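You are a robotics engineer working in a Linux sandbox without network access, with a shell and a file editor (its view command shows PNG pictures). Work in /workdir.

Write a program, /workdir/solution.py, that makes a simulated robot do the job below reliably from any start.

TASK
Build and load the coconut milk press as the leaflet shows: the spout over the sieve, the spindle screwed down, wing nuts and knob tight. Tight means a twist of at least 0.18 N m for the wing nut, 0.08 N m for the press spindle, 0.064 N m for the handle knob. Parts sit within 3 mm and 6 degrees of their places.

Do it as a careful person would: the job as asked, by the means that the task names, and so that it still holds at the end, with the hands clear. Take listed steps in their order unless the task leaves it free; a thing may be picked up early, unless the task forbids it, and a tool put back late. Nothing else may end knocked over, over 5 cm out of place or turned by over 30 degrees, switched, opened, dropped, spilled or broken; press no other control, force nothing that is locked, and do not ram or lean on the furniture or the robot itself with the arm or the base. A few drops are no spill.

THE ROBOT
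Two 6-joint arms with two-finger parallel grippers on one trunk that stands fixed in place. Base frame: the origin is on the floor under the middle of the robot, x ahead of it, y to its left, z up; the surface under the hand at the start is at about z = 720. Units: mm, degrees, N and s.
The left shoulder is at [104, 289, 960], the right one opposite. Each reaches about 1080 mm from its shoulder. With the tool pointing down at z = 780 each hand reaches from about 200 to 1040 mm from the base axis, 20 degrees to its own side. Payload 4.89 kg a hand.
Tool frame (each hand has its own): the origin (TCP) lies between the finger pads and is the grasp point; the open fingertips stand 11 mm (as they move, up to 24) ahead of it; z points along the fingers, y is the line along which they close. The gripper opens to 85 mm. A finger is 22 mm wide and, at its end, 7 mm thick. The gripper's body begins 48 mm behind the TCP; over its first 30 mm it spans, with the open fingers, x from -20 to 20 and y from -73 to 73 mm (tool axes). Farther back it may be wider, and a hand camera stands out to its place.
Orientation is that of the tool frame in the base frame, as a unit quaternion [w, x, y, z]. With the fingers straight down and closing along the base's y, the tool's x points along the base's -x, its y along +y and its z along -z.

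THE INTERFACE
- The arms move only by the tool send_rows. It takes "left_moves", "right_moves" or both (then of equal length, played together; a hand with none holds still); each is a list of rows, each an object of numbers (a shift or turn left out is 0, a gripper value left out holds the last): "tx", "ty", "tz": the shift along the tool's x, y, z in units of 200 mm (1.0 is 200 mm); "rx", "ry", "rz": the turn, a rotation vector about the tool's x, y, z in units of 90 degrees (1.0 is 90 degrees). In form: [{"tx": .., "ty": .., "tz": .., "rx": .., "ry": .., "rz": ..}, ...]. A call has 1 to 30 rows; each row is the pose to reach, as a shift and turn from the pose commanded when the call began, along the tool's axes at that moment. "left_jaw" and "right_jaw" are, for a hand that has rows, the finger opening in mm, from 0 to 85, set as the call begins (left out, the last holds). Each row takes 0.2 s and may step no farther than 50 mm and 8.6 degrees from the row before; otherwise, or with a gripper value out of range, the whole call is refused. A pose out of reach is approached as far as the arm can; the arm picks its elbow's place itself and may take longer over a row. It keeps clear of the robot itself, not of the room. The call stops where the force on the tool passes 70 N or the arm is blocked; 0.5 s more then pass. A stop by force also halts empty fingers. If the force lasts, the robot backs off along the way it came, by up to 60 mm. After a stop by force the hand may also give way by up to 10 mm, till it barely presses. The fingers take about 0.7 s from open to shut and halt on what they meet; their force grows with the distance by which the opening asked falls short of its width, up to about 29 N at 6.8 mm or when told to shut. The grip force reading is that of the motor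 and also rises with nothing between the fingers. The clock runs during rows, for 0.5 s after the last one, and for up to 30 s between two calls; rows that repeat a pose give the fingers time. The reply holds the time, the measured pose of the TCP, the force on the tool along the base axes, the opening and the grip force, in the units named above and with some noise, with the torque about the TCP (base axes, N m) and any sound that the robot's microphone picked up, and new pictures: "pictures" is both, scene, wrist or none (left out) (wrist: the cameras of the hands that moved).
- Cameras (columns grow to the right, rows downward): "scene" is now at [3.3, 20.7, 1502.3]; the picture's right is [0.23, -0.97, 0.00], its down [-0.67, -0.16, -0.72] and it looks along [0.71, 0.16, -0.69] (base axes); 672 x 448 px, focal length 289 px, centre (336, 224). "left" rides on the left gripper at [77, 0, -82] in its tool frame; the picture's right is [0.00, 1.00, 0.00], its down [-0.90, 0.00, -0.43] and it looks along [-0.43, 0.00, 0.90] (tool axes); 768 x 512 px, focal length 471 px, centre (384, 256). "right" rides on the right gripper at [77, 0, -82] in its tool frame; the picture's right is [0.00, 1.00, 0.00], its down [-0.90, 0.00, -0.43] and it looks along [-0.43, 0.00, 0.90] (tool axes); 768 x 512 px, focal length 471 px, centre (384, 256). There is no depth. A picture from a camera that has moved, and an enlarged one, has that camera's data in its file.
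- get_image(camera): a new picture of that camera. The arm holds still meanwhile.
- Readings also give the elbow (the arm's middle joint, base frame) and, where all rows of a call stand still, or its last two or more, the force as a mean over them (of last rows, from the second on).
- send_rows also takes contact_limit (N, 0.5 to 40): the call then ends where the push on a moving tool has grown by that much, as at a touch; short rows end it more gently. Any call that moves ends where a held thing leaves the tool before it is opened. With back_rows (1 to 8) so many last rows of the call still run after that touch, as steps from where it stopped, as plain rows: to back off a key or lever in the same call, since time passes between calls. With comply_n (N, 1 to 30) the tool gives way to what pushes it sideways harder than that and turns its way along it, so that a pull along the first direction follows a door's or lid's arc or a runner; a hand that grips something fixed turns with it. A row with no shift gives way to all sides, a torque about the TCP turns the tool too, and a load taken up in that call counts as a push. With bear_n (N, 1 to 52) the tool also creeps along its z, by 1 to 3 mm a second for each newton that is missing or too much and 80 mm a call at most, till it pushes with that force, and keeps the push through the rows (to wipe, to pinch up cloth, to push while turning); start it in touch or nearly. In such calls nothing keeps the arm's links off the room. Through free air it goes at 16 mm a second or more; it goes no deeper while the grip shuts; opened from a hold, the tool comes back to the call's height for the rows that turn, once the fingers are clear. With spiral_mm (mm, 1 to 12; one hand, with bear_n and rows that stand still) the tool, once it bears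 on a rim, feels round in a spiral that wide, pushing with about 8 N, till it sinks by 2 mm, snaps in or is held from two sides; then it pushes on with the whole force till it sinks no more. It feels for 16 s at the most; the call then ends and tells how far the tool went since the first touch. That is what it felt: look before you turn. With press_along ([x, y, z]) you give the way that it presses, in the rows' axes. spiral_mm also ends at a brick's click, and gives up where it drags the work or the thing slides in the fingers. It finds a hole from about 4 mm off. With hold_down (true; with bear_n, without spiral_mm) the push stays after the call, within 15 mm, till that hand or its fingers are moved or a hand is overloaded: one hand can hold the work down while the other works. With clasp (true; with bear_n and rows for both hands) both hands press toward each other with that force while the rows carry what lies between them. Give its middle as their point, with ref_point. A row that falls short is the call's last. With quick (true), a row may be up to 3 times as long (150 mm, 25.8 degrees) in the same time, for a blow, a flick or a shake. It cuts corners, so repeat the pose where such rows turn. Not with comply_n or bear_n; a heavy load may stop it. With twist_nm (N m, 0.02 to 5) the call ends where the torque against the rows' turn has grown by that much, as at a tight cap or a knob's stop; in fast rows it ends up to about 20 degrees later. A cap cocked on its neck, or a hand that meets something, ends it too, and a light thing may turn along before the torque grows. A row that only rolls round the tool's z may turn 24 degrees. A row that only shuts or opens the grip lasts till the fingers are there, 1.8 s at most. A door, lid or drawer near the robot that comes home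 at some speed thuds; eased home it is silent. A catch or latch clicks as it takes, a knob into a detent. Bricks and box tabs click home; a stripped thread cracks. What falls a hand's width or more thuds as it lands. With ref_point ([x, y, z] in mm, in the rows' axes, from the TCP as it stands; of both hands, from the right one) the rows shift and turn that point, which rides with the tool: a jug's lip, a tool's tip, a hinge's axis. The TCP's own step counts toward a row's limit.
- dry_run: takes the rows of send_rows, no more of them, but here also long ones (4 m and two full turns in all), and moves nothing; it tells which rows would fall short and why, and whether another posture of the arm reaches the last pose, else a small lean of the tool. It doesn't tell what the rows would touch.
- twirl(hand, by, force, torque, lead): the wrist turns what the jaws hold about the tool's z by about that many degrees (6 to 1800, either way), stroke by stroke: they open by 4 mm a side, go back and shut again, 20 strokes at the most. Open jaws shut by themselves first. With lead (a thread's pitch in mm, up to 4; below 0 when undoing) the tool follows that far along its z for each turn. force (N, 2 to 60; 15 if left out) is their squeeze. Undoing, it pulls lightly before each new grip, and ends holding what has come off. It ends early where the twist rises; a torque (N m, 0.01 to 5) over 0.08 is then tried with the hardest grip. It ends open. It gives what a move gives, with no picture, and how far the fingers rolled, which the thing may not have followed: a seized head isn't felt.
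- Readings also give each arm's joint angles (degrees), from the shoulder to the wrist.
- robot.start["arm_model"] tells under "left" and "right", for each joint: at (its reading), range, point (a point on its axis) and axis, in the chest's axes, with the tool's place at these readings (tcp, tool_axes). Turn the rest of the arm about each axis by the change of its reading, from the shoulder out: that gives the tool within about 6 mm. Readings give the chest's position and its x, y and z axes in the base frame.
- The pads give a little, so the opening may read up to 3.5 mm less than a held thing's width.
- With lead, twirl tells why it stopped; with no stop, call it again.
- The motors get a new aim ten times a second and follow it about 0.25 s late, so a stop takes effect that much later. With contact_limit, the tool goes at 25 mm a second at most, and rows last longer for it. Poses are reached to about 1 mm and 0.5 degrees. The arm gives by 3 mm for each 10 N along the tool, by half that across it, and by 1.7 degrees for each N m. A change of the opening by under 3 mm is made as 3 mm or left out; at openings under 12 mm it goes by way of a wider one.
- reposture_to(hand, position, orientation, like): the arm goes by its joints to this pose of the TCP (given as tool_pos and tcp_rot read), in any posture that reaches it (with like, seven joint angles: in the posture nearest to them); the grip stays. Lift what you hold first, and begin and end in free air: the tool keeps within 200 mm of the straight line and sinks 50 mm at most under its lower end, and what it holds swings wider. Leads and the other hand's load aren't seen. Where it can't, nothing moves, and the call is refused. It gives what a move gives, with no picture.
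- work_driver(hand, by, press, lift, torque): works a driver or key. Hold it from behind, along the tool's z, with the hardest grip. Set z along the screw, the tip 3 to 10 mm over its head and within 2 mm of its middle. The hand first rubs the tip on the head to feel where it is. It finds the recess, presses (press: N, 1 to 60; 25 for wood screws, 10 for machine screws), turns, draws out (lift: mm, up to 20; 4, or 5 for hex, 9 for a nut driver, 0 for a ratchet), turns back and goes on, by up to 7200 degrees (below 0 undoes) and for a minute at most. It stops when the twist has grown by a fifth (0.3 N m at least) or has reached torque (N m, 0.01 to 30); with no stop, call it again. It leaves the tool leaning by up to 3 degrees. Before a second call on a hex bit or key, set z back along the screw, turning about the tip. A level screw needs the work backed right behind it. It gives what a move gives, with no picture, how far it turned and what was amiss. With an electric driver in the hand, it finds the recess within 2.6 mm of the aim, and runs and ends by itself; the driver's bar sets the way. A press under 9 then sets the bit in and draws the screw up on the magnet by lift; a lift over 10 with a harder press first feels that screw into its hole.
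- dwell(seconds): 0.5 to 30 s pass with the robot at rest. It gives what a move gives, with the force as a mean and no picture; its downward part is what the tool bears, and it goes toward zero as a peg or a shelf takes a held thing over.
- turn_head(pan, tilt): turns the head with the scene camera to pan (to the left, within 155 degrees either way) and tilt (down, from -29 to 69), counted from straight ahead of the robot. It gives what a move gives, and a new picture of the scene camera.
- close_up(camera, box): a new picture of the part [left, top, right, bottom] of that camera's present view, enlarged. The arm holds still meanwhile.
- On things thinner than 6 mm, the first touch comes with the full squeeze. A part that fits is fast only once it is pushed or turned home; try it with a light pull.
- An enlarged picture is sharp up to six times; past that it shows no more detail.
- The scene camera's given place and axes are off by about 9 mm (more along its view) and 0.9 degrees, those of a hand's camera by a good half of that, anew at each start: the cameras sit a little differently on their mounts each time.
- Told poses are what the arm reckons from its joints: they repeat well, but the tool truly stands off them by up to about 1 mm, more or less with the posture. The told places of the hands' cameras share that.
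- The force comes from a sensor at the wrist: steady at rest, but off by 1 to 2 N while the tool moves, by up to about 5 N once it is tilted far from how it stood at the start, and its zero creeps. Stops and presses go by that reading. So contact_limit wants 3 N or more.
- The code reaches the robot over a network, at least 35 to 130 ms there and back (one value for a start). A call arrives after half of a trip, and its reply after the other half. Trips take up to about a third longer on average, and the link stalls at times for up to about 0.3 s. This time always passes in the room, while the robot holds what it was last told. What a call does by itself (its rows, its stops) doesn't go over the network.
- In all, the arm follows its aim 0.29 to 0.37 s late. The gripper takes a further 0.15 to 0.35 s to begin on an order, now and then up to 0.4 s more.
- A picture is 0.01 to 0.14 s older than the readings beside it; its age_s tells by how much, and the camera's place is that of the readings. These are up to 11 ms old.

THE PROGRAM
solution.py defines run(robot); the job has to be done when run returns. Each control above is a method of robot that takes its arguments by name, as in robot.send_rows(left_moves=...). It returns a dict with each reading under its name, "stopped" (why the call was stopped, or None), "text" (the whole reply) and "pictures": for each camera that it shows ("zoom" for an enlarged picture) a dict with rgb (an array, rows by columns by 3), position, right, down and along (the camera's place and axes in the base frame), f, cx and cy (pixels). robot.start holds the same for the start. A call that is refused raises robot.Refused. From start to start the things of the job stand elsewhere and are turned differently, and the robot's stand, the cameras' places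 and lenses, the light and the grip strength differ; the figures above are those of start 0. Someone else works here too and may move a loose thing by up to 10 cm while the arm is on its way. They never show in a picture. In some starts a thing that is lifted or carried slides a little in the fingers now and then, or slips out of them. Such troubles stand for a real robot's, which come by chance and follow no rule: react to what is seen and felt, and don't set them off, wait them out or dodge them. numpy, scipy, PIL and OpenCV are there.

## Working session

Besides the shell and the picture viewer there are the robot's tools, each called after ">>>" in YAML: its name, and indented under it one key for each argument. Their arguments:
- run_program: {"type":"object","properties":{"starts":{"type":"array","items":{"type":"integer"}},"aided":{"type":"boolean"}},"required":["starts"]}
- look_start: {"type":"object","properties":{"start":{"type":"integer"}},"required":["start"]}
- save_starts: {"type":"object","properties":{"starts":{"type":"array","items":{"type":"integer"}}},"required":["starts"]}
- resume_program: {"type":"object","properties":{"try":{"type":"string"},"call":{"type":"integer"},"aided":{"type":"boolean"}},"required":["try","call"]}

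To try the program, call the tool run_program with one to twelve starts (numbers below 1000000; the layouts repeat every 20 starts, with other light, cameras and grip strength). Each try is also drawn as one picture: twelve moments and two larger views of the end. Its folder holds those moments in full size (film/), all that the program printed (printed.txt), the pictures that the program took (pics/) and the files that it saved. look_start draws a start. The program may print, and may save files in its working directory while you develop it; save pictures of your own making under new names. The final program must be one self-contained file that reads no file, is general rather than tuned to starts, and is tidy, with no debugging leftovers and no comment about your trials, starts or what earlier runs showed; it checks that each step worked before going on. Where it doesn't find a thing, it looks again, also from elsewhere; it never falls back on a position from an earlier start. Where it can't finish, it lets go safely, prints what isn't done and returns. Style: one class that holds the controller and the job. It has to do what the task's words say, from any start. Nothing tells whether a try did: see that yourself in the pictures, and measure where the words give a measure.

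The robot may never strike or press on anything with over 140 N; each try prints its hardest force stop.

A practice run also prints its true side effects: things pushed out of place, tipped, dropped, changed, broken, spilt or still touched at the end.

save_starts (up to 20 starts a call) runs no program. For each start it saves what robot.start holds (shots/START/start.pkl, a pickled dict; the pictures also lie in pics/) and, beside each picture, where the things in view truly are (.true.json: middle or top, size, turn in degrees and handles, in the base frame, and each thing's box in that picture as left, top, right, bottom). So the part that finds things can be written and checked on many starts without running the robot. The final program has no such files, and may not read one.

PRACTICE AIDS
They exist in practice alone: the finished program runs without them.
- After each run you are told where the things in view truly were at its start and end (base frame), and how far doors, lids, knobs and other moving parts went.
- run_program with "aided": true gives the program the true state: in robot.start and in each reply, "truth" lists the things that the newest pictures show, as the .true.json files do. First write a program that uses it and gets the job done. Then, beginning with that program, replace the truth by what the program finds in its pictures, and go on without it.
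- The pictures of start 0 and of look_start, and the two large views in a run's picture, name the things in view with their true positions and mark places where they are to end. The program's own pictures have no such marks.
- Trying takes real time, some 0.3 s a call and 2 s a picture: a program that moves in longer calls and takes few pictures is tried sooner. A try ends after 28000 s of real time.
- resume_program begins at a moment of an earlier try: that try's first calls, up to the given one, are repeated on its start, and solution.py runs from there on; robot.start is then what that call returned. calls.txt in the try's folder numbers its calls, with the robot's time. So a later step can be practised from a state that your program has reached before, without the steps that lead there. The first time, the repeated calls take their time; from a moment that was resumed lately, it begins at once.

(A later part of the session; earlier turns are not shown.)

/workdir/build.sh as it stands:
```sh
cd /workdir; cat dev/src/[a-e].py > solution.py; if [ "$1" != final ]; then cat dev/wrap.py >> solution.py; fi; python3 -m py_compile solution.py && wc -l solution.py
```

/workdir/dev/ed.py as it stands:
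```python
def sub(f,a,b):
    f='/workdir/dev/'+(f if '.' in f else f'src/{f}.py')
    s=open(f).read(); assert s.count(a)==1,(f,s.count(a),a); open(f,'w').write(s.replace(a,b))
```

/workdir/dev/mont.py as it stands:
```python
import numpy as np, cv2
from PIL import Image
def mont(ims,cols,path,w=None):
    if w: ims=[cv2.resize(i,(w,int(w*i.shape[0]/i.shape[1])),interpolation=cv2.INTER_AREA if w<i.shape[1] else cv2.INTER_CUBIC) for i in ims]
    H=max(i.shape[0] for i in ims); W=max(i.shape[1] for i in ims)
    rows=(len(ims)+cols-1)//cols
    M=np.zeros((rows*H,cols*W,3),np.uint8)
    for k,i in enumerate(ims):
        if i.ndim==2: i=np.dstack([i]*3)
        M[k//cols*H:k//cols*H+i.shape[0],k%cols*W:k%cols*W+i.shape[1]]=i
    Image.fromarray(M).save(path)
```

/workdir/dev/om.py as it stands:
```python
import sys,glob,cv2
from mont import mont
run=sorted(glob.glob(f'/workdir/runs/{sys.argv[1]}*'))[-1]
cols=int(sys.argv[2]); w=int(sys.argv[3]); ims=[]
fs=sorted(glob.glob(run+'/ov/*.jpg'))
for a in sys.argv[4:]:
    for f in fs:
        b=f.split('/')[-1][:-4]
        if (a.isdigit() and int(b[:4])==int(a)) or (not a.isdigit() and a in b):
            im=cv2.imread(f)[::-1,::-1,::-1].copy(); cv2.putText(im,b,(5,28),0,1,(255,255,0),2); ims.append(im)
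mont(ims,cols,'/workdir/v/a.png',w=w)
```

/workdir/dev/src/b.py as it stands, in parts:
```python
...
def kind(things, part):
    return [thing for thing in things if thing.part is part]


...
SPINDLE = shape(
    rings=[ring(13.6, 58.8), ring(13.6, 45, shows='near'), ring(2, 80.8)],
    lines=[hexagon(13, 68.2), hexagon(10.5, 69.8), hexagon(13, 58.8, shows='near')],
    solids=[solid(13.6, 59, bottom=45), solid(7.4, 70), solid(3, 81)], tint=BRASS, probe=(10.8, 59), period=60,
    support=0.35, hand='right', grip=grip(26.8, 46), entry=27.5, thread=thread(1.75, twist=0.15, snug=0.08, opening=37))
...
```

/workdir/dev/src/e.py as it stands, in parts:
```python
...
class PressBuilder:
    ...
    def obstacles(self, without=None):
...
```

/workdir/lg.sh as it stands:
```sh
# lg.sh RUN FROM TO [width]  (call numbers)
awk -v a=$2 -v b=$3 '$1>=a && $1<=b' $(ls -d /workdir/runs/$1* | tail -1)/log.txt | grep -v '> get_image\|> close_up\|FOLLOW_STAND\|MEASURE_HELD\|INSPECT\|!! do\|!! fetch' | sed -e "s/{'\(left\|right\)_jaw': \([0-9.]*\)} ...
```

```bash
cd /workdir/dev; python3 - <<'E'
from ed import sub
sub('e','''        if self.holder is None and kind(found, SPINDLE):
            self.holder = kind(found, SPINDLE)[0].pose
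''','''        for spindle in kind(found, SPINDLE):
            self.holder = spindle.pose
''')
sub('e','''        tray, solids = self.trays[part.hand], self.obstacles(without)
''','''        if part is SPINDLE:
            return [self.holder]
        tray, solids = self.trays[part.hand], self.obstacles(without)
''')
E
python3 t_plan.py 2>&1 | cut -c1-220; bash ../build.sh
```

```text
0 beak:0 siev:0 pan:0 dish:0 cyli:0 bund:0 plun:6 beam:0o nut:shift31/l nut:0/r spin:-12/l hand:-12 knob:12/l 10s
1 beak:0 siev:0 pan:0 dish:0 cyli:0 bund:0 plun:0 beam:0 nut:0/r nut:-6/r spin:0/r hand:0 knob:0/r 7s
2 beak:0 siev:0 pan:0 dish:0 cyli:0 bund:0 plun:-18 beam:shift40 nut:-36/l nut:shift31/l spin:-24/l hand:-36 knob:-24/l 10s
3 beak:0 siev:0 pan:0 dish:0 cyli:0 bund:0 plun:0 beam:0 nut:0/r nut:-6/r spin:0/r hand:0 knob:0/r 8s
4 beak:-6 siev:-6 pan:0 dish:0 cyli:0 bund:0 plun:0 beam:0 nut:0/r nut:shift34/r spin:0/r hand:shift125 knob:0/r 6s
5 beak:0 siev:0 pan:0 dish:0 cyli:0 bund:0 plun:-12 beam:-6o nut:-24/ls6 nut:0/r spin:-12/l hand:shift21 knob:-12/l 12s
6 beak:0 siev:0 pan:0 dish:0 cyli:0 bund:0 plun:0 beam:0 nut:shift129/r nut:0/r spin:0/r hand:0 knob:0/r 5s
7 beak:0 siev:0 pan:0 dish:0 cyli:0 bund:0 plun:0 beam:0 nut:0/r nut:shift35/r spin:0/r hand:0 knob:-12/r 8s
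8 beak:0 siev:0 pan:6 dish:-18 cyli:-18 bund:-18 plun:6 beam:0o nut:12/ls3 nut:0/r spin:6/rs3 hand:6 knob:6/rc18_145 9s
9 beak:0 siev:0 pan:0 dish:12 cyli:-12 bund:-12 plun:-12 beam:-18 nut:-18/l nut:shift24/rs3 spin:-12/rc18_125 hand:12 knob:-12/rc18_115 13s
10 beak:0 siev:0 pan:0 dish:0 cyli:0 bund:0 plun:0 beam:0 nut:0/r nut:-18/l spin:6/r hand:-6 knob:6/l 6s
11 beak:0 siev:0 pan:0 dish:0 cyli:0 bund:0 plun:0 beam:0 nut:shift44/r nut:0/r spin:0/r hand:0 knob:0/r 8s
12 beak:0 siev:0 pan:12 dish:-18 cyli:-18 bund:-18 plun:12 beam:-24 nut:shift31/ls9 nut:shift35/rs3 spin:-18/rc26_115 hand:18 knob:-18/rc26_105 11s
13 beak:0 siev:0 pan:0 dish:0 cyli:0 bund:0 plun:0 beam:0 nut:0/r nut:0/r spin:0/r hand:0 knob:0/r 7s
14 beak:0 siev:0 pan:0 dish:6 cyli:6 bund:6 plun:0 beam:0o nut:0/r nut:-24/r spin:0/r hand:0 knob:0/r 6s
15 beak:0 siev:0 pan:0 dish:0 cyli:0 bund:0 plun:0 beam:0 nut:6/r nut:18/r spin:0/r hand:0 knob:0/r 7s
16 beak:0 siev:0 pan:6 dish:-18 cyli:-18 bund:-12 plun:0 beam:0 nut:-30/ls3 nut:0/r spin:6/rs3 hand:6 knob:6/rs3 8s
17 beak:18 siev:-18 pan:0 dish:0 cyli:0 bund:0 plun:0 beam:0 nut:-6/r nut:-12/l spin:0/r hand:0 knob:0/r 12s
18 beak:24 siev:-24 pan:-6 dish:-6 cyli:6 bund:6 plun:-18 beam:-36 nut:-12/rs9 nut:shift12/l spin:-24/ls3 hand:shift75 knob:-24/lc18_155 13s
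19 beak:0 siev:0 pan:0 dish:0 cyli:0 bund:0 plun:0 beam:0 nut:0/r nut:0/r spin:0/r hand:0 knob:-12/r 8s
1414 solution.py
```

>>> run_program:
  starts: [72,78,62,64,65,66]
  aided: true

```text
start 72: the program ran to its end; ended at 1959 s after 1094 calls; force stops 0; side effects: none; picture: runs/031_start72/film.png
truly, at the start (base frame, mm): press stand middle [860.0, 3.0, 817.0], turned -97.0 degrees; catch beaker middle [698.0, 200.0, 742.0], turned -88.0 degrees; milk sieve middle [788.0, 204.0, 734.0], turned -88.0 degrees; drip pan middle [845.0, 351.0, 737.0], turned -88.0 degrees; strainer dish middle [877.0, 223.0, 733.0], turned -88.0 degrees; press cylinder middle [698.0, 365.0, 757.0], turned -88.0 degrees; coconut bundle middle [740.0, 282.0, 742.0], turned -88.0 degrees; wooden plunger middle [715.0, -211.0, 744.0], turned -95.0 degrees; cross beam middle [903.0, -301.0, 732.0], turned -95.0 degrees; turning handle middle [823.0, -352.0, 729.0], turned 60.0 degrees; wing nut middle [667.0, -294.0, 734.0], turned -143.0 degrees; wing nut middle [711.0, -411.0, 734.0], turned 17.0 degrees; press spindle middle [800.0, -208.0, 765.0], turned -95.0 degrees; handle knob middle [789.0, -253.0, 733.0], turned 160.0 degrees; teal spindle tray middle [799.0, -293.0, 733.0], turned -95.0 degrees; teal press tray middle [789.0, 289.0, 726.0], turned -88.0 degrees
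truly, at the end (base frame, mm): press stand middle [860.0, 3.0, 817.0], turned -97.0 degrees; catch beaker middle [806.0, 9.0, 752.0], turned -110.0 degrees; milk sieve middle [806.0, 10.0, 766.0], turned -109.0 degrees; drip pan middle [883.0, -1.0, 791.0], turned -96.0 degrees; strainer dish middle [899.0, -2.0, 791.0], turned -21.0 degrees; press cylinder middle [899.0, -1.0, 820.0], turned 25.0 degrees; wooden plunger middle [899.0, -1.0, 843.0], turned -75.0 degrees; cross beam middle [901.0, -1.0, 893.0], turned 83.0 degrees; turning handle middle [828.0, -352.0, 729.0], turned 81.0 degrees; wing nut middle [911.0, 86.0, 911.0], turned 159.0 degrees; press spindle middle [901.0, -1.0, 904.0], turned 129.0 degrees; handle knob middle [789.0, -253.0, 733.0], turned 160.0 degrees
press cylinder: it does not sit right
coconut bundle: it does not sit right
turning handle: it does not go into its place
turning handle: it does not go into its place
turning handle: it has shifted in the fingers
turning handle: it does not go into its place
turning handle: it does not go into its place
turning handle: it slipped out of the fingers
Not done: turning handle, handle knob

start 78: the program ran to its end; ended at 1478 s after 779 calls; force stops 0; side effects: none; picture: runs/031_start78/film.png
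truly, at the start (base frame, mm): press stand middle [920.0, 84.0, 817.0], turned 91.0 degrees; catch beaker middle [726.0, 337.0, 742.0], turned -97.0 degrees; milk sieve middle [815.0, 326.0, 734.0], turned -97.0 degrees; drip pan middle [894.0, 463.0, 737.0], turned -97.0 degrees; strainer dish middle [906.0, 331.0, 733.0], turned -97.0 degrees; press cylinder middle [751.0, 500.0, 757.0], turned -97.0 degrees; coconut bundle middle [779.0, 411.0, 742.0], turned -97.0 degrees; wooden plunger middle [758.0, -121.0, 744.0], turned -90.0 degrees; cross beam middle [949.0, -167.0, 732.0], turned -92.0 degrees; turning handle middle [845.0, -354.0, 725.0], turned -175.0 degrees; wing nut middle [801.0, -271.0, 734.0], turned -6.0 degrees; wing nut middle [744.0, -307.0, 734.0], turned 147.0 degrees; press spindle middle [843.0, -111.0, 765.0], turned -90.0 degrees; handle knob middle [816.0, -219.0, 733.0], turned -15.0 degrees; teal press tray middle [830.0, 410.0, 726.0], turned -97.0 degrees
truly, at the end (base frame, mm): press stand middle [920.0, 84.0, 817.0], turned 91.0 degrees; catch beaker middle [976.0, 85.0, 752.0], turned -95.0 degrees; milk sieve middle [975.0, 87.0, 766.0], turned 51.0 degrees; drip pan middle [897.0, 84.0, 791.0], turned 91.0 degrees; strainer dish middle [880.0, 84.0, 791.0], turned -6.0 degrees; press cylinder middle [881.0, 84.0, 820.0], turned -140.0 degrees; wooden plunger middle [882.0, 85.0, 843.0], turned 122.0 degrees; cross beam middle [880.0, 83.0, 893.0], turned -88.0 degrees; turning handle middle [880.0, 83.0, 928.0], turned -140.0 degrees; wing nut middle [878.0, 171.0, 911.0], turned -8.0 degrees; wing nut middle [883.0, -5.0, 911.0], turned 65.0 degrees; press spindle middle [880.0, 83.0, 904.0], turned -141.0 degrees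; handle knob middle [880.0, 83.0, 943.0], turned -100.0 degrees
The press is built and loaded.

start 62: the program ran to its end; ended at 1442 s after 775 calls; force stops 0; side effects: none; picture: runs/031_start62/film.png
truly, at the start (base frame, mm): press stand middle [802.0, 144.0, 817.0], turned -93.0 degrees; catch beaker middle [670.0, 363.0, 742.0], turned -95.0 degrees; milk sieve middle [760.0, 354.0, 734.0], turned -95.0 degrees; drip pan middle [836.0, 493.0, 737.0], turned -95.0 degrees; strainer dish middle [851.0, 361.0, 733.0], turned -95.0 degrees; press cylinder middle [692.0, 526.0, 757.0], turned -95.0 degrees; coconut bundle middle [722.0, 438.0, 742.0], turned -95.0 degrees; wooden plunger middle [658.0, -71.0, 744.0], turned -90.0 degrees; cross beam middle [868.0, -163.0, 732.0], turned -91.0 degrees; turning handle middle [788.0, -191.0, 729.0], turned -90.0 degrees; wing nut middle [725.0, -140.0, 734.0], turned -74.0 degrees; wing nut middle [614.0, -206.0, 734.0], turned -104.0 degrees; press spindle middle [743.0, -61.0, 765.0], turned -90.0 degrees; handle knob middle [739.0, -248.0, 733.0], turned -37.0 degrees; teal press tray middle [773.0, 438.0, 726.0], turned -95.0 degrees; teal spindle tray middle [748.0, -146.0, 733.0], turned -90.0 degrees
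truly, at the end (base frame, mm): press stand middle [802.0, 144.0, 817.0], turned -93.0 degrees; catch beaker middle [746.0, 147.0, 752.0], turned -113.0 degrees; milk sieve middle [747.0, 148.0, 766.0], turned -113.0 degrees; drip pan middle [824.0, 142.0, 791.0], turned -93.0 degrees; strainer dish middle [840.0, 140.0, 791.0], turned -127.0 degrees; press cylinder middle [840.0, 139.0, 820.0], turned -141.0 degrees; wooden plunger middle [840.0, 140.0, 843.0], turned 120.0 degrees; cross beam middle [841.0, 142.0, 893.0], turned 88.0 degrees; turning handle middle [841.0, 142.0, 928.0], turned 65.0 degrees; wing nut middle [846.0, 230.0, 911.0], turned -149.0 degrees; wing nut middle [837.0, 54.0, 911.0], turned -119.0 degrees; press spindle middle [841.0, 142.0, 904.0], turned 125.0 degrees; handle knob middle [841.0, 142.0, 943.0], turned 142.0 degrees; teal press tray middle [773.0, 438.0, 726.0], turned -95.0 degrees
plunger: it does not go into its place
The press is built and loaded.

start 64: the program ran to its end; ended at 1058 s after 588 calls; force stops 0; side effects: none; picture: runs/031_start64/film.png
truly, at the start (base frame, mm): press stand middle [759.0, -62.0, 817.0], turned 11.0 degrees; catch beaker middle [685.0, 216.0, 742.0], turned -106.0 degrees; milk sieve middle [772.0, 191.0, 734.0], turned -106.0 degrees; drip pan middle [872.0, 313.0, 737.0], turned -106.0 degrees; strainer dish middle [862.0, 181.0, 733.0], turned -106.0 degrees; press cylinder middle [737.0, 373.0, 757.0], turned -106.0 degrees; coconut bundle middle [750.0, 280.0, 742.0], turned -106.0 degrees; wooden plunger middle [708.0, -271.0, 744.0], turned -90.0 degrees; cross beam middle [903.0, -346.0, 732.0], turned -90.0 degrees; turning handle middle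 [758.0, -511.0, 725.0], turned -179.0 degrees; wing nut middle [719.0, -384.0, 734.0], turned 158.0 degrees; wing nut middle [780.0, -309.0, 734.0], turned 179.0 degrees; press spindle middle [793.0, -261.0, 765.0], turned -90.0 degrees; handle knob middle [780.0, -441.0, 733.0], turned -153.0 degrees; teal press tray middle [800.0, 271.0, 726.0], turned -106.0 degrees; teal spindle tray middle [798.0, -346.0, 733.0], turned -90.0 degrees
truly, at the end (base frame, mm): press stand middle [759.0, -62.0, 817.0], turned 11.0 degrees; catch beaker middle [771.0, -116.0, 752.0], turned -19.0 degrees; milk sieve middle [772.0, -115.0, 766.0], turned -19.0 degrees; drip pan middle [755.0, -38.0, 791.0], turned 10.0 degrees; strainer dish middle [752.0, -21.0, 791.0], turned -124.0 degrees; press cylinder middle [751.0, -22.0, 820.0], turned -140.0 degrees; coconut bundle middle [751.0, -21.0, 805.0], turned -124.0 degrees; wooden plunger middle [752.0, -23.0, 843.0], turned -64.0 degrees; cross beam middle [751.0, -23.0, 893.0], turned 11.0 degrees; turning handle middle [751.0, -23.0, 928.0], turned -179.0 degrees; wing nut middle [838.0, -6.0, 911.0], turned 179.0 degrees; press spindle middle [751.0, -23.0, 904.0], turned -59.0 degrees; handle knob middle [751.0, -23.0, 943.0], turned -120.0 degrees; ladle middle [517.0, 875.0, 802.0], turned -11.0 degrees
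second wing nut: it is not where it was seen
The press is built and loaded.

start 65: the program ran to its end; ended at 1113 s after 599 calls; force stops 0; side effects: none; picture: runs/031_start65/film.png
truly, at the start (base frame, mm): press stand middle [826.0, 147.0, 817.0], turned 165.0 degrees; catch beaker middle [667.0, 382.0, 742.0], turned -85.0 degrees; milk sieve middle [757.0, 390.0, 734.0], turned -85.0 degrees; drip pan middle [807.0, 540.0, 737.0], turned -85.0 degrees; strainer dish middle [845.0, 413.0, 733.0], turned -85.0 degrees; press cylinder middle [660.0, 547.0, 757.0], turned -85.0 degrees; coconut bundle middle [705.0, 465.0, 742.0], turned -85.0 degrees; wooden plunger middle [658.0, -71.0, 744.0], turned -90.0 degrees; cross beam middle [853.0, -146.0, 732.0], turned -90.0 degrees; turning handle middle [762.0, -250.0, 729.0], turned -2.0 degrees; wing nut middle [681.0, -171.0, 734.0], turned -73.0 degrees; wing nut middle [787.0, -92.0, 734.0], turned -64.0 degrees; press spindle middle [743.0, -61.0, 765.0], turned -90.0 degrees; handle knob middle [727.0, -308.0, 729.0], turned -142.0 degrees; teal spindle tray middle [748.0, -146.0, 733.0], turned -90.0 degrees; teal press tray middle [754.0, 475.0, 726.0], turned -85.0 degrees
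truly, at the end (base frame, mm): press stand middle [826.0, 147.0, 817.0], turned 165.0 degrees; catch beaker middle [841.0, 202.0, 752.0], turned -40.0 degrees; milk sieve middle [841.0, 202.0, 766.0], turned -40.0 degrees; drip pan middle [820.0, 125.0, 791.0], turned 165.0 degrees; strainer dish middle [816.0, 108.0, 791.0], turned -85.0 degrees; press cylinder middle [816.0, 109.0, 820.0], turned -131.0 degrees; wooden plunger middle [816.0, 109.0, 843.0], turned 150.0 degrees; cross beam middle [817.0, 109.0, 893.0], turned -15.0 degrees; turning handle middle [817.0, 109.0, 928.0], turned 20.0 degrees; wing nut middle [900.0, 85.0, 911.0], turned -160.0 degrees; wing nut middle [731.0, 132.0, 911.0], turned 2.0 degrees; press spindle middle [817.0, 109.0, 904.0], turned 141.0 degrees; handle knob middle [817.0, 109.0, 943.0], turned -7.0 degrees; teal press tray middle [754.0, 475.0, 726.0], turned -85.0 degrees
The press is built and loaded.

start 66: the program ran to its end; ended at 1050 s after 596 calls; force stops 0; side effects: none; picture: runs/031_start66/film.png
truly, at the start (base frame, mm): press stand middle [748.0, -22.0, 817.0], turned -176.0 degrees; catch beaker middle [618.0, 232.0, 742.0], turned -101.0 degrees; milk sieve middle [706.0, 215.0, 734.0], turned -101.0 degrees; drip pan middle [796.0, 344.0, 737.0], turned -101.0 degrees; strainer dish middle [797.0, 212.0, 733.0], turned -101.0 degrees; press cylinder middle [657.0, 393.0, 757.0], turned -101.0 degrees; coconut bundle middle [677.0, 302.0, 742.0], turned -101.0 degrees; wooden plunger middle [614.0, -218.0, 744.0], turned -89.0 degrees; cross beam middle [810.0, -291.0, 732.0], turned -89.0 degrees; turning handle middle [724.0, -390.0, 729.0], turned 168.0 degrees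; wing nut middle [576.0, -450.0, 730.0], turned 35.0 degrees; wing nut middle [669.0, -293.0, 734.0], turned -89.0 degrees; press spindle middle [699.0, -207.0, 765.0], turned -89.0 degrees; handle knob middle [628.0, -384.0, 733.0], turned -93.0 degrees; teal spindle tray middle [705.0, -292.0, 733.0], turned -89.0 degrees; teal press tray middle [727.0, 297.0, 726.0], turned -101.0 degrees
truly, at the end (base frame, mm): press stand middle [747.0, -22.0, 817.0], turned -176.0 degrees; catch beaker middle [744.0, 34.0, 752.0], turned -172.0 degrees; milk sieve middle [745.0, 34.0, 766.0], turned -172.0 degrees; drip pan middle [750.0, -46.0, 791.0], turned -175.0 degrees; strainer dish middle [752.0, -62.0, 791.0], turned -127.0 degrees; press cylinder middle [751.0, -62.0, 820.0], turned -143.0 degrees; coconut bundle middle [751.0, -62.0, 805.0], turned -126.0 degrees; wooden plunger middle [752.0, -62.0, 843.0], turned -70.0 degrees; cross beam middle [750.0, -62.0, 893.0], turned 4.0 degrees; turning handle middle [749.0, -62.0, 928.0], turned 170.0 degrees; press spindle middle [750.0, -62.0, 904.0], turned -70.0 degrees; handle knob middle [750.0, -62.0, 943.0], turned -53.0 degrees
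coconut bundle: it does not sit right
turning handle: it slipped out of the fingers
The press is built and loaded.
```

```bash
cd /workdir; for s in 72 66 62 64; do echo == $s; grep -n "DO \|!! do" runs/031_start$s/log.txt | awk '{$1="";print}' | cut -c1-70 | tr '\n' ';'; echo; done
```

```text
== 72
 30 60.4 DO catch beaker; 52 95.6 DO milk sieve; 71 124.7 DO drip pan; 89 156.9 DO strainer dish; 107 189.7 DO press cylinder; 161 279.2 !! do it does not sit right; 162 282.4 DO press cylinder; 178 310.9 DO coconut bundle; 208 371.3 !! do it does not sit right; 209 374.1 DO coconut bundle; 212 375.6 DO plunger; 233 417.6 DO cross beam; 264 474.4 DO first wing nut; 424 772.5 DO second wing nut; 560 1005.1 DO press spindle; 771 1402.6 DO turning handle; 840 1517.7 !! do it does not go into its place; 848 1536.3 DO turning handle; 915 1646.2 !! do it does not go into its place; 923 1664.8 DO turning handle; 993 1779.4 !! do it does not go into its place; 1800.0 DO turning handle; 1918.5 !! do it does not go into its place; 1937.5 DO turning handle; 1952.0 !! do it slipped out of the fingers;
== 66
 30 56.7 DO catch beaker; 49 86.9 DO milk sieve; 67 115.7 DO drip pan; 85 144.8 DO strainer dish; 105 174.3 DO press cylinder; 123 203.9 DO coconut bundle; 151 256.4 !! do it does not sit right; 152 258.8 DO coconut bundle; 155 260.1 DO plunger; 175 296.9 DO cross beam; 197 334.8 DO first wing nut; 306 518.2 DO second wing nut; 435 731.9 DO press spindle; 500 867.9 DO turning handle; 509 886.0 !! do it slipped out of the fingers; 510 888.4 DO turning handle; 530 918.8 DO handle knob;
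== 62
 30 60.4 DO catch beaker; 50 92.7 DO milk sieve; 68 122.0 DO drip pan; 86 153.5 DO strainer dish; 104 183.1 DO press cylinder; 122 215.3 DO coconut bundle; 143 248.8 DO plunger; 214 367.8 !! do it does not go into its place; 221 385.4 DO plunger; 244 433.1 DO cross beam; 284 510.4 DO first wing nut; 428 761.8 DO second wing nut; 555 1001.1 DO press spindle; 660 1209.4 DO turning handle; 708 1291.7 DO handle knob;
== 64
 30 57.0 DO catch beaker; 48 87.2 DO milk sieve; 70 123.1 DO drip pan; 90 158.3 DO strainer dish; 110 188.2 DO press cylinder; 128 218.3 DO coconut bundle; 146 245.4 DO plunger; 168 286.7 DO cross beam; 186 321.3 DO first wing nut; 299 513.7 DO second wing nut; 315 543.1 !! do it is not where it was seen; 316 546.2 DO second wing nut; 429 734.3 DO press spindle; 496 876.6 DO turning handle; 527 930.5 DO handle knob;
```

```bash
cd /workdir; bash lg.sh 031_start66 500 530 170; echo; bash lg.sh 031_start72 768 812 170
```

```text
 500 867.9 measure press spindle exp (748.9 -62.0 863.3 y-10.3) got (747.7 -62.0 863.3 y-10.5) sup 0.67 TRUE (750.0 -62.0 864.0 y-70.0)
 500 867.9 DO turning handle
 500 867.9 FETCH turning handle
 500 867.9 SURVEY right
 501 873.9 > r 22 jaw85.0 [661.9 -293.8 1030.4] j7=-0 w=85.1 F[0.1 0.0 1.0] T[-0.01 0.04 0.00] 
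 502 873.9 loose knob (626.6 -384.4 724.0 y-0.0) handle (722.7 -390.0 724.0 y-11.8) tray (703.5 -293.8 720.0 y90.6)
 502 873.9 PICK_UP turning handle
 503 877.2 > r 7 jaw38.2 [720.9 -390.2 792.3] j7=3 w=38.1 F[-0.5 0.1 1.2] T[-0.02 -0.05 -0.01] 
 504 877.2 measure turning handle exp (722.7 -390.0 724.0 y-11.8) got (723.4 -389.8 724.0 y-11.8) sup 0.89 TRUE (724.0 -390.0 724.0 y168.0)
 505 879.2 > r 2 [723.6 -389.3 765.4] j7=3 w=38.1 F[-0.2 0.3 1.4] T[-0.03 -0.02 -0.01] 
 506 881.3 > r 7 cl4 [723.7 -390.3 749.7] j7=2 w=38.1 F[0.2 0.5 1.7] T[-0.08 0.03 -0.01] 
 507 882.6 > r 1 jaw0.0 [723.7 -390.3 749.8] j7=2 w=28.5 F[0.3 0.8 2.3] T[-0.09 0.03 -0.02] 
 508 884.5 > r 6 cl9 [723.3 -390.3 777.7] j7=2 w=28.5 F[0.0 0.2 0.3] T[-0.03 0.01 -0.03] 
 508 884.5 PUT_IN right turning handle
 509 886.0 > r 15 [723.6 -390.3 942.5] j7=2 w=0.0 F[-0.2 0.1 0.8] T[-0.02 -0.02 -0.03] STOP row 5 (right hand): the held thing left the tool; the commanded 
 509 886.0 !! put_in it slipped out of the fingers
 509 886.0 CLEAR_HANDS
 510 888.4 > r 9 cl9 [723.6 -390.1 983.3] j7=2 w=0.0 F[0.2 0.2 1.0] T[-0.03 0.04 -0.01] 
 510 888.4 DO turning handle
 510 888.4 FETCH turning handle
 510 888.4 SURVEY right
 511 889.9 > r 4 jaw85.0 [661.8 -293.2 1030.2] j7=0 w=85.1 F[0.2 -0.3 0.9] T[0.04 0.02 -0.01] 
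 512 889.9 loose knob (626.7 -383.6 724.0 y-0.0) handle (725.8 -374.8 724.0 y-7.4) tray (703.5 -293.0 720.0 y90.6)
 512 889.9 PICK_UP turning handle
 513 893.0 > r 7 jaw38.2 [725.5 -374.9 794.0] j7=-0 w=38.4 F[0.1 0.2 1.6] T[-0.02 0.01 -0.01] 
 514 893.0 measure turning handle exp (725.8 -374.8 724.0 y-7.4) got (726.4 -374.8 724.0 y-8.2) sup 0.88 TRUE (727.0 -375.0 724.0 y172.0)
 515 895.1 > r 2 [725.9 -374.5 764.4] j7=1 w=38.4 F[0.1 0.8 1.7] T[-0.11 0.02 -0.02] 
 516 897.2 > r 7 cl4 [727.2 -375.5 750.2] j7=0 w=38.4 F[-0.1 0.4 1.6] T[-0.05 0.00 0.00] 
 517 898.3 > r 2 cl4 [726.2 -374.4 749.3] j7=0 w=38.4 F[-0.3 0.2 1.3] T[-0.03 -0.04 -0.02] 
 518 899.7 > r 1 jaw0.0 [726.2 -374.4 749.4] j7=0 w=28.5 F[0.2 0.1 1.6] T[-0.01 0.03 -0.01] 
 519 901.6 > r 6 cl9 [726.5 -374.7 776.6] j7=0 w=28.5 F[0.0 0.1 0.6] T[-0.02 0.01 0.00] 
 519 901.6 PUT_IN right turning handle
 520 905.2 > r 14 [747.2 -59.9 995.0] j7=28 w=28.5 F[0.1 0.1 0.8] T[0.00 0.01 -0.03] 
 521 905.2 measure turning handle exp (747.6 -60.8 969.6 y-10.5 t0.2) got (747.4 -60.6 969.6 y-13.9 t0.2) sup 0.69 TRUE (748.0 -60.0 969.0 y166.0)
 521 905.2 held [-0.2 -0.2 25.3] [-5.6 179.7 -0.0]
 522 905.2 stand True (748.9 -63.0 719.7 y-176.2) sup 0.69 TRUE (749.8 -61.9 720.0 y-176.0)
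 523 906.8 > r 2 [747.7 -63.5 977.2] j7=25 w=28.5 F[0.3 0.4 0.9] T[-0.06 0.04 0.00] 
 524 908.1 > r 3 cl4 [748.0 -61.5 971.5] j7=24 w=28.5 F[0.5 0.5 0.8] T[-0.06 0.06 -0.01] 
 525 909.2 > r 2 cl4 [747.8 -62.7 972.7] j7=25 w=28.5 F[-0.3 0.2 0.8] T[-0.02 -0.03 -0.02] 
 526 914.7 > r 25 cl4 [748.1 -62.2 948.5] j7=24 w=28.5 F[0.8 0.5 1.4] T[-0.04 0.01 0.00] STOP row 25 touch
 527 916.0 > r 1 jaw38.2 [748.1 -62.2 948.5] j7=24 w=38.4 F[0.2 0.3 1.2] T[-0.04 0.02 -0.01] 
 528 918.8 > r 10 cl9 [748.2 -62.3 994.4] j7=24 w=38.4 F[0.1 0.7 1.3] T[-0.10 0.03 -0.03] 
 528 918.8 CHECK right turning handle
 529 918.8 stand True (749.0 -62.9 720.0 y-176.1) sup 0.65 TRUE (749.8 -61.9 720.0 y-176.0)
 530 918.8 measure turning handle exp (747.9 -62.4 922.8 y-10.4) got (748.5 -62.8 922.8 y-10.4) sup 0.80 TRUE (749.0 -62.0 923.0 y170.0)
 530 918.8 DO handle knob
 530 918.8 FETCH handle knob
 530 918.8 SURVEY right

 768 1400.0 > r 1 jaw37.0 [900.3 -4.6 935.7] j7=-67 w=36.8 F[-1.0 -0.1 0.5] T[-0.03 -0.13 -0.05] 
 769 1402.6 > r 9 cl9 [900.5 -4.6 977.4] j7=-67 w=36.8 F[-0.8 0.0 0.2] T[-0.02 -0.11 -0.06] 
 769 1402.6 CHECK right press spindle
 770 1402.6 stand True (902.1 -1.1 720.8 y-96.8) sup 0.60 TRUE (899.7 -1.9 720.0 y-97.0)
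 771 1402.6 measure press spindle exp (902.2 -0.6 864.2 y-104.7) got (902.4 0.9 864.2 y-111.7) sup 0.47 TRUE (901.0 -1.0 864.0 y129.0)
 771 1402.6 DO turning handle
 771 1402.6 FETCH turning handle
 771 1402.6 SURVEY right
 772 1406.7 > r 12 jaw85.0 [756.7 -293.7 1030.6] j7=0 w=85.3 F[-0.5 0.6 0.6] T[-0.11 -0.06 0.00] 
 773 1406.7 loose knob (790.3 -252.5 724.0 y-0.0) handle (824.2 -351.5 724.0 y61.3) tray (799.8 -293.4 720.0 y85.4)
 773 1406.7 PICK_UP turning handle
 774 1410.9 > r 10 jaw38.2 [825.2 -349.4 796.1] j7=-57 w=38.9 F[-0.7 0.8 0.2] T[-0.14 -0.10 0.07] 
 775 1410.9 measure turning handle exp (824.2 -351.5 724.0 y61.3) got (824.1 -351.1 724.0 y60.2) sup 0.70 TRUE (823.0 -352.0 724.0 y60.0)
 776 1413.1 > r 2 [824.9 -349.2 767.3] j7=-56 w=38.9 F[-0.1 0.8 0.2] T[-0.11 -0.03 0.03] 
 777 1415.3 > r 7 cl4 [826.1 -348.3 752.4] j7=-56 w=38.9 F[-0.4 0.7 -0.1] T[-0.11 -0.06 0.04] 
 778 1416.5 > r 2 cl4 [825.5 -349.4 751.5] j7=-56 w=38.9 F[-0.5 0.6 0.0] T[-0.11 -0.07 0.05] 
 779 1418.1 > r 1 jaw0.0 [825.5 -349.3 751.4] j7=-56 w=28.3 F[-0.9 0.5 0.1] T[-0.06 -0.11 0.06] 
 780 1420.1 > r 6 cl9 [825.1 -349.4 779.9] j7=-56 w=28.3 F[-0.5 0.6 -1.0] T[-0.11 -0.08 0.04] 
 780 1420.1 PUT_IN right turning handle
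 781 1426.9 > r 30 [900.4 -0.7 997.5] j7=128 w=28.3 F[-1.4 -0.1 0.5] T[-0.04 -0.16 -0.09] 
 782 1426.9 measure turning handle exp (902.2 2.8 970.1 y-111.5 t0.2) got (902.7 3.1 970.1 y-111.4 t0.2) sup 0.75 TRUE (902.0 3.0 970.0 y-111.0)
 782 1426.9 held [-8.7 0.5 26.2] [0.4 156.2 0.5]
 783 1426.9 stand True (901.9 -0.9 719.0 y-96.9) sup 0.64 TRUE (899.7 -1.9 720.0 y-97.0)
 784 1428.8 > r 2 [900.3 -0.6 978.8] j7=128 w=28.3 F[-0.8 0.6 1.2] T[-0.17 -0.07 -0.05] 
 785 1430.2 > r 3 cl4 [901.3 -1.8 973.7] j7=128 w=28.3 F[-0.7 0.3 0.8] T[-0.14 -0.03 -0.05] 
 786 1431.3 > r 2 cl4 [900.6 -0.8 973.6] j7=128 w=28.3 F[-1.2 0.2 0.8] T[-0.11 -0.10 -0.06] 
 787 1435.0 > r 24 cl4 [900.6 -0.8 961.9] j7=128 w=28.3 F[-1.0 0.2 2.2] T[-0.12 -0.07 -0.04] STOP row 15 touch
 788 1436.7 > r 15 cl4 [900.5 -0.8 961.9] j7=128 w=28.3 F[-1.2 0.4 2.5] T[-0.15 -0.07 -0.06] STOP row 5 touch
 789 1437.9 > r 2 cl4 [901.2 -1.8 963.6] j7=128 w=28.3 F[-1.1 0.3 0.6] T[-0.10 -0.11 -0.06] 
 790 1439.1 > r 2 cl4 [901.6 -0.9 965.4] j7=128 w=28.3 F[-1.1 -0.1 0.6] T[-0.08 -0.09 -0.07] 
 791 1441.4 > r 18 cl4 [901.5 -1.0 961.8] j7=128 w=28.3 F[-1.4 0.2 1.9] T[-0.11 -0.17 -0.08] STOP row 8 touch
 792 1443.1 > r 15 cl4 [901.5 -1.0 961.8] j7=128 w=28.3 F[-1.2 0.6 1.9] T[-0.15 -0.14 -0.08] STOP row 5 touch
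 793 1444.3 > r 2 cl4 [901.7 -0.7 963.7] j7=128 w=28.3 F[-1.8 0.5 0.4] T[-0.11 -0.19 -0.12] 
 794 1445.4 > r 2 cl4 [900.6 -0.3 964.6] j7=128 w=28.3 F[-1.5 -0.8 0.7] T[-0.15 -0.11 -0.10] 
 795 1447.5 > r 17 cl4 [901.2 -0.5 961.8] j7=128 w=28.3 F[-1.0 0.4 2.1] T[-0.11 -0.11 -0.09] STOP row 7 touch
 796 1449.2 > r 15 cl4 [901.1 -0.5 961.8] j7=128 w=28.3 F[-1.6 0.7 2.4] T[-0.17 -0.13 -0.11] STOP row 5 touch
 797 1450.4 > r 2 cl4 [900.4 0.1 964.0] j7=128 w=28.3 F[-1.6 -0.1 0.5] T[-0.13 -0.09 -0.07] 
 798 1452.5 > r 16 cl4 [900.5 -0.2 961.8] j7=128 w=28.3 F[-0.9 0.3 1.8] T[-0.10 -0.10 -0.07] STOP row 7 touch
 799 1454.2 > r 15 cl4 [900.4 -0.2 961.8] j7=128 w=28.3 F[-0.9 0.2 1.8] T[-0.10 -0.10 -0.05] STOP row 6 touch
 800 1455.3 > r 2 cl4 [899.6 -1.3 963.7] j7=128 w=28.3 F[-1.5 0.4 0.3] T[-0.11 -0.17 -0.10] 
 801 1457.4 > r 16 cl4 [899.6 -1.3 962.0] j7=128 w=28.3 F[-1.1 0.1 1.8] T[-0.05 -0.12 -0.05] STOP row 7 touch
 802 1459.1 > r 15 cl4 [899.5 -1.4 962.0] j7=128 w=28.3 F[-1.5 0.1 1.8] T[-0.03 -0.18 -0.06] STOP row 5 touch
 803 1460.3 > r 2 cl4 [900.7 -2.6 963.8] j7=128 w=28.3 F[-1.3 0.9 -0.1] T[-0.14 -0.15 -0.08] 
 804 1461.4 > r 2 cl4 [899.4 -1.5 964.9] j7=128 w=28.3 F[-1.6 0.3 0.5] T[-0.08 -0.17 -0.10] 
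 805 1462.6 > r 2 cl4 [900.6 -2.4 964.6] j7=128 w=28.3 F[-1.1 0.3 0.6] T[-0.13 -0.12 -0.08] 
 806 1464.8 > r 17 cl4 [900.5 -1.5 962.1] j7=128 w=28.3 F[-1.4 0.3 1.9] T[-0.11 -0.13 -0.06] STOP row 8 touch
 807 1466.5 > r 15 cl4 [900.5 -1.6 962.0] j7=128 w=28.3 F[-1.1 0.1 2.1] T[-0.06 -0.13 -0.06] STOP row 5 touch
 808 1467.7 > r 2 cl4 [901.2 -2.4 964.1] j7=128 w=28.3 F[-0.8 0.1 0.3] T[-0.07 -0.09 -0.05] 
 809 1469.9 > r 16 cl4 [901.0 -1.2 962.1] j7=128 w=28.3 F[-0.9 0.0 1.8] T[-0.08 -0.09 -0.07] STOP row 7 touch
 810 1471.6 > r 15 cl4 [900.7 -2.4 961.8] j7=128 w=28.3 F[-0.9 -0.2 1.7] T[-0.13 -0.06 -0.08] STOP row 5 touch
 811 1473.6 > r 6 cl9 [900.5 -2.2 988.6] j7=128 w=28.3 F[-1.2 0.0 0.9] T[-0.07 -0.08 -0.08] 
 812 1474.7 > r 2 [900.7 -0.9 996.2] j7=128 w=28.3 F[-0.5 0.4 0.0] T[-0.08 -0.06 -0.04] 
```

```bash
cd /workdir; grep "measure\|stand True\|held" runs/031_start72/log.txt | awk '$1>=760' | cut -c1-190; cd dev; python3 om.py 031_start72 3 520 771 782 783 813 814 845
```

```text
 770 1402.6    stand True (902.1 -1.1 720.8 y-96.8 t0.0) sup 0.60 TRUE (899.7 -1.9 720.0 y-97.0 t0.0) tilt 0
 771 1402.6    measure press spindle exp (902.2 -0.6 864.2 y-104.7 t0.0) got (902.4 0.9 864.2 y-111.7 t0.0) sup 0.47 TRUE (901.0 -1.0 864.0 y129.0 t0.0) tilt 0
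 775 1410.9    measure turning handle exp (824.2 -351.5 724.0 y61.3 t0.0) got (824.1 -351.1 724.0 y60.2 t0.0) sup 0.70 TRUE (823.0 -352.0 724.0 y60.0 t0.0) tilt 0
 782 1426.9    measure turning handle exp (902.2 2.8 970.1 y-111.5 t0.2) got (902.7 3.1 970.1 y-111.4 t0.2) sup 0.75 TRUE (902.0 3.0 970.0 y-111.0 t0.0) tilt 0
 782 1426.9   held [-8.7 0.5 26.2] [0.4 156.2 0.5]
 783 1426.9   stand True (901.9 -0.9 719.0 y-96.9 t0.0) sup 0.64 TRUE (899.7 -1.9 720.0 y-97.0 t0.0) tilt 0
 813 1474.7    measure turning handle exp (902.8 3.1 969.0 y-111.9 t0.0) got (902.4 2.2 969.0 y-107.2 t0.0) sup 0.73 TRUE (902.0 1.0 968.0 y-107.0 t0.0) tilt 0
 813 1474.7   held [-9.6 0.4 25.8] [6.8 156.1 1.8]
 814 1474.7   stand True (901.7 -0.6 719.4 y-96.9 t0.0) sup 0.63 TRUE (899.7 -1.9 720.0 y-97.0 t0.0) tilt 0
 843 1525.7    measure turning handle exp (824.4 -351.7 755.1 y60.0 t0.1) got (824.3 -351.6 755.1 y60.0 t0.1) sup 0.60 TRUE (823.0 -352.0 755.0 y60.0 t0.0) tilt 0
 843 1525.7   held [-9.5 0.5 25.9] [6.7 156.1 1.8]
 852 1543.1    measure turning handle exp (825.2 -351.3 724.0 y61.5 t0.0) got (825.4 -350.5 724.0 y60.1 t0.0) sup 0.70 TRUE (824.0 -352.0 724.0 y60.0 t0.0) tilt 0
 858 1557.8    measure turning handle exp (902.9 3.0 969.4 y-111.7 t0.2) got (902.9 3.0 969.4 y-106.1 t0.2) sup 0.76 TRUE (902.0 2.0 969.0 y-106.0 t0.0) tilt 0
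 858 1557.8   held [-9.1 0.5 27.6] [7.9 156.2 1.5]
 859 1557.8   stand True (901.9 -0.8 719.1 y-96.9 t0.0) sup 0.64 TRUE (899.7 -1.9 720.0 y-97.0 t0.0) tilt 0
 887 1601.9    measure turning handle exp (903.3 2.3 968.9 y-111.9 t0.3) got (903.4 2.5 968.9 y-108.4 t0.3) sup 0.74 TRUE (903.0 2.0 968.0 y-108.0 t0.0) tilt 0
 887 1601.9   held [-8.8 0.5 27.7] [12.7 155.9 2.5]
 888 1601.9   stand True (901.7 -0.8 719.3 y-97.0 t0.0) sup 0.65 TRUE (899.7 -1.9 720.0 y-97.0 t0.0) tilt 0
 918 1654.3    measure turning handle exp (825.8 -350.0 754.4 y60.1 t0.2) got (824.8 -351.2 754.4 y62.0 t0.2) sup 0.21 TRUE (823.0 -352.0 751.0 y81.0 t0.0) tilt 2
 918 1654.3   held [-8.8 0.5 27.7] [12.7 155.9 2.5]
 927 1671.8    measure turning handle exp (826.1 -352.1 724.0 y81.4 t0.0) got (826.2 -351.6 724.0 y80.4 t0.0) sup 0.79 TRUE (825.0 -353.0 724.0 y81.0 t0.0) tilt 0
 934 1687.6    measure turning handle exp (905.4 3.4 967.8 y-112.1 t0.4) got (905.8 3.6 967.8 y-112.1 t0.4) sup 0.73 TRUE (905.0 3.0 967.0 y-112.0 t0.0) tilt 1
 934 1687.6   held [-8.8 0.5 26.6] [-0.1 156.1 -0.1]
 935 1687.6   stand True (901.8 -0.5 719.1 y-96.9 t0.0) sup 0.63 TRUE (899.7 -1.9 720.0 y-97.0 t0.0) tilt 0
 963 1732.3    measure turning handle exp (903.2 3.2 969.4 y-112.2 t0.2) got (903.2 3.2 969.4 y-112.2 t0.2) sup 0.74 TRUE (902.0 3.0 969.0 y-112.0 t0.0) tilt 0
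 963 1732.3   held [-8.8 0.5 26.6] [-0.1 156.1 -0.1]
 964 1732.3   stand True (901.8 -0.6 719.1 y-96.9 t0.0) sup 0.63 TRUE (899.7 -1.9 720.0 y-97.0 t0.0) tilt 0
 996 1787.8    measure turning handle exp (826.8 -351.4 754.3 y80.0 t0.1) got (826.9 -350.4 754.3 y73.6 t0.1) sup 0.62 TRUE (826.0 -352.0 754.0 y74.0 t0.0) tilt 0
 996 1787.8   held [-9.7 0.6 26.2] [-8.8 155.9 -1.9]
1006 1807.8    measure turning handle exp (827.5 -351.8 724.0 y81.3 t0.0) got (827.3 -351.4 724.0 y80.2 t0.0) sup 0.78 TRUE (826.0 -353.0 724.0 y80.0 t0.0) tilt 0
1013 1823.4    measure turning handle exp (902.4 4.2 967.3 y-111.6 t0.1) got (903.1 4.7 967.3 y-111.5 t0.1) sup 0.75 TRUE (902.0 4.0 967.0 y-111.0 t0.0) tilt 0
1013 1823.4   held [-8.2 0.5 26.7] [0.5 155.9 -0.2]
1014 1823.4   stand True (901.8 -0.4 719.0 y-96.9 t0.0) sup 0.63 TRUE (899.7 -1.9 720.0 y-97.0 t0.0) tilt 0
1045 1871.3    measure turning handle exp (903.2 3.4 968.9 y-111.7 t0.5) got (903.3 3.5 968.9 y-111.7 t0.5) sup 0.76 TRUE (902.0 3.0 969.0 y-112.0 t0.0) tilt 0
1045 1871.3   held [-8.1 0.5 26.7] [0.5 155.9 -0.2]
1046 1871.3   stand True (901.9 -0.7 719.0 y-96.9 t0.0) sup 0.64 TRUE (899.7 -1.9 720.0 y-97.0 t0.0) tilt 0
1078 1926.8    measure turning handle exp (827.7 -351.6 753.8 y80.1 t0.2) got (827.9 -350.6 753.8 y84.8 t0.2) sup 0.63 TRUE (827.0 -352.0 753.0 y85.0 t0.0) tilt 1
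1078 1926.8   held [-9.0 0.6 26.3] [6.9 155.7 1.1]
1087 1944.6    measure turning handle exp (828.8 -351.1 724.0 y81.6 t0.0) got (828.8 -350.4 724.0 y80.7 t0.0) sup 0.79 TRUE (828.0 -352.0 724.0 y81.0 t0.0) tilt 0
1091 1952.0    > r 6 {'contact_limit': 9} [829.5 -348.1 776.7] j7=-77 w=0.0 F[-0.5 0.3 0.0] T[-0.05 -0.07 0.00] STOP row 6 (right hand): the held thing left the tool; the commanded 
```

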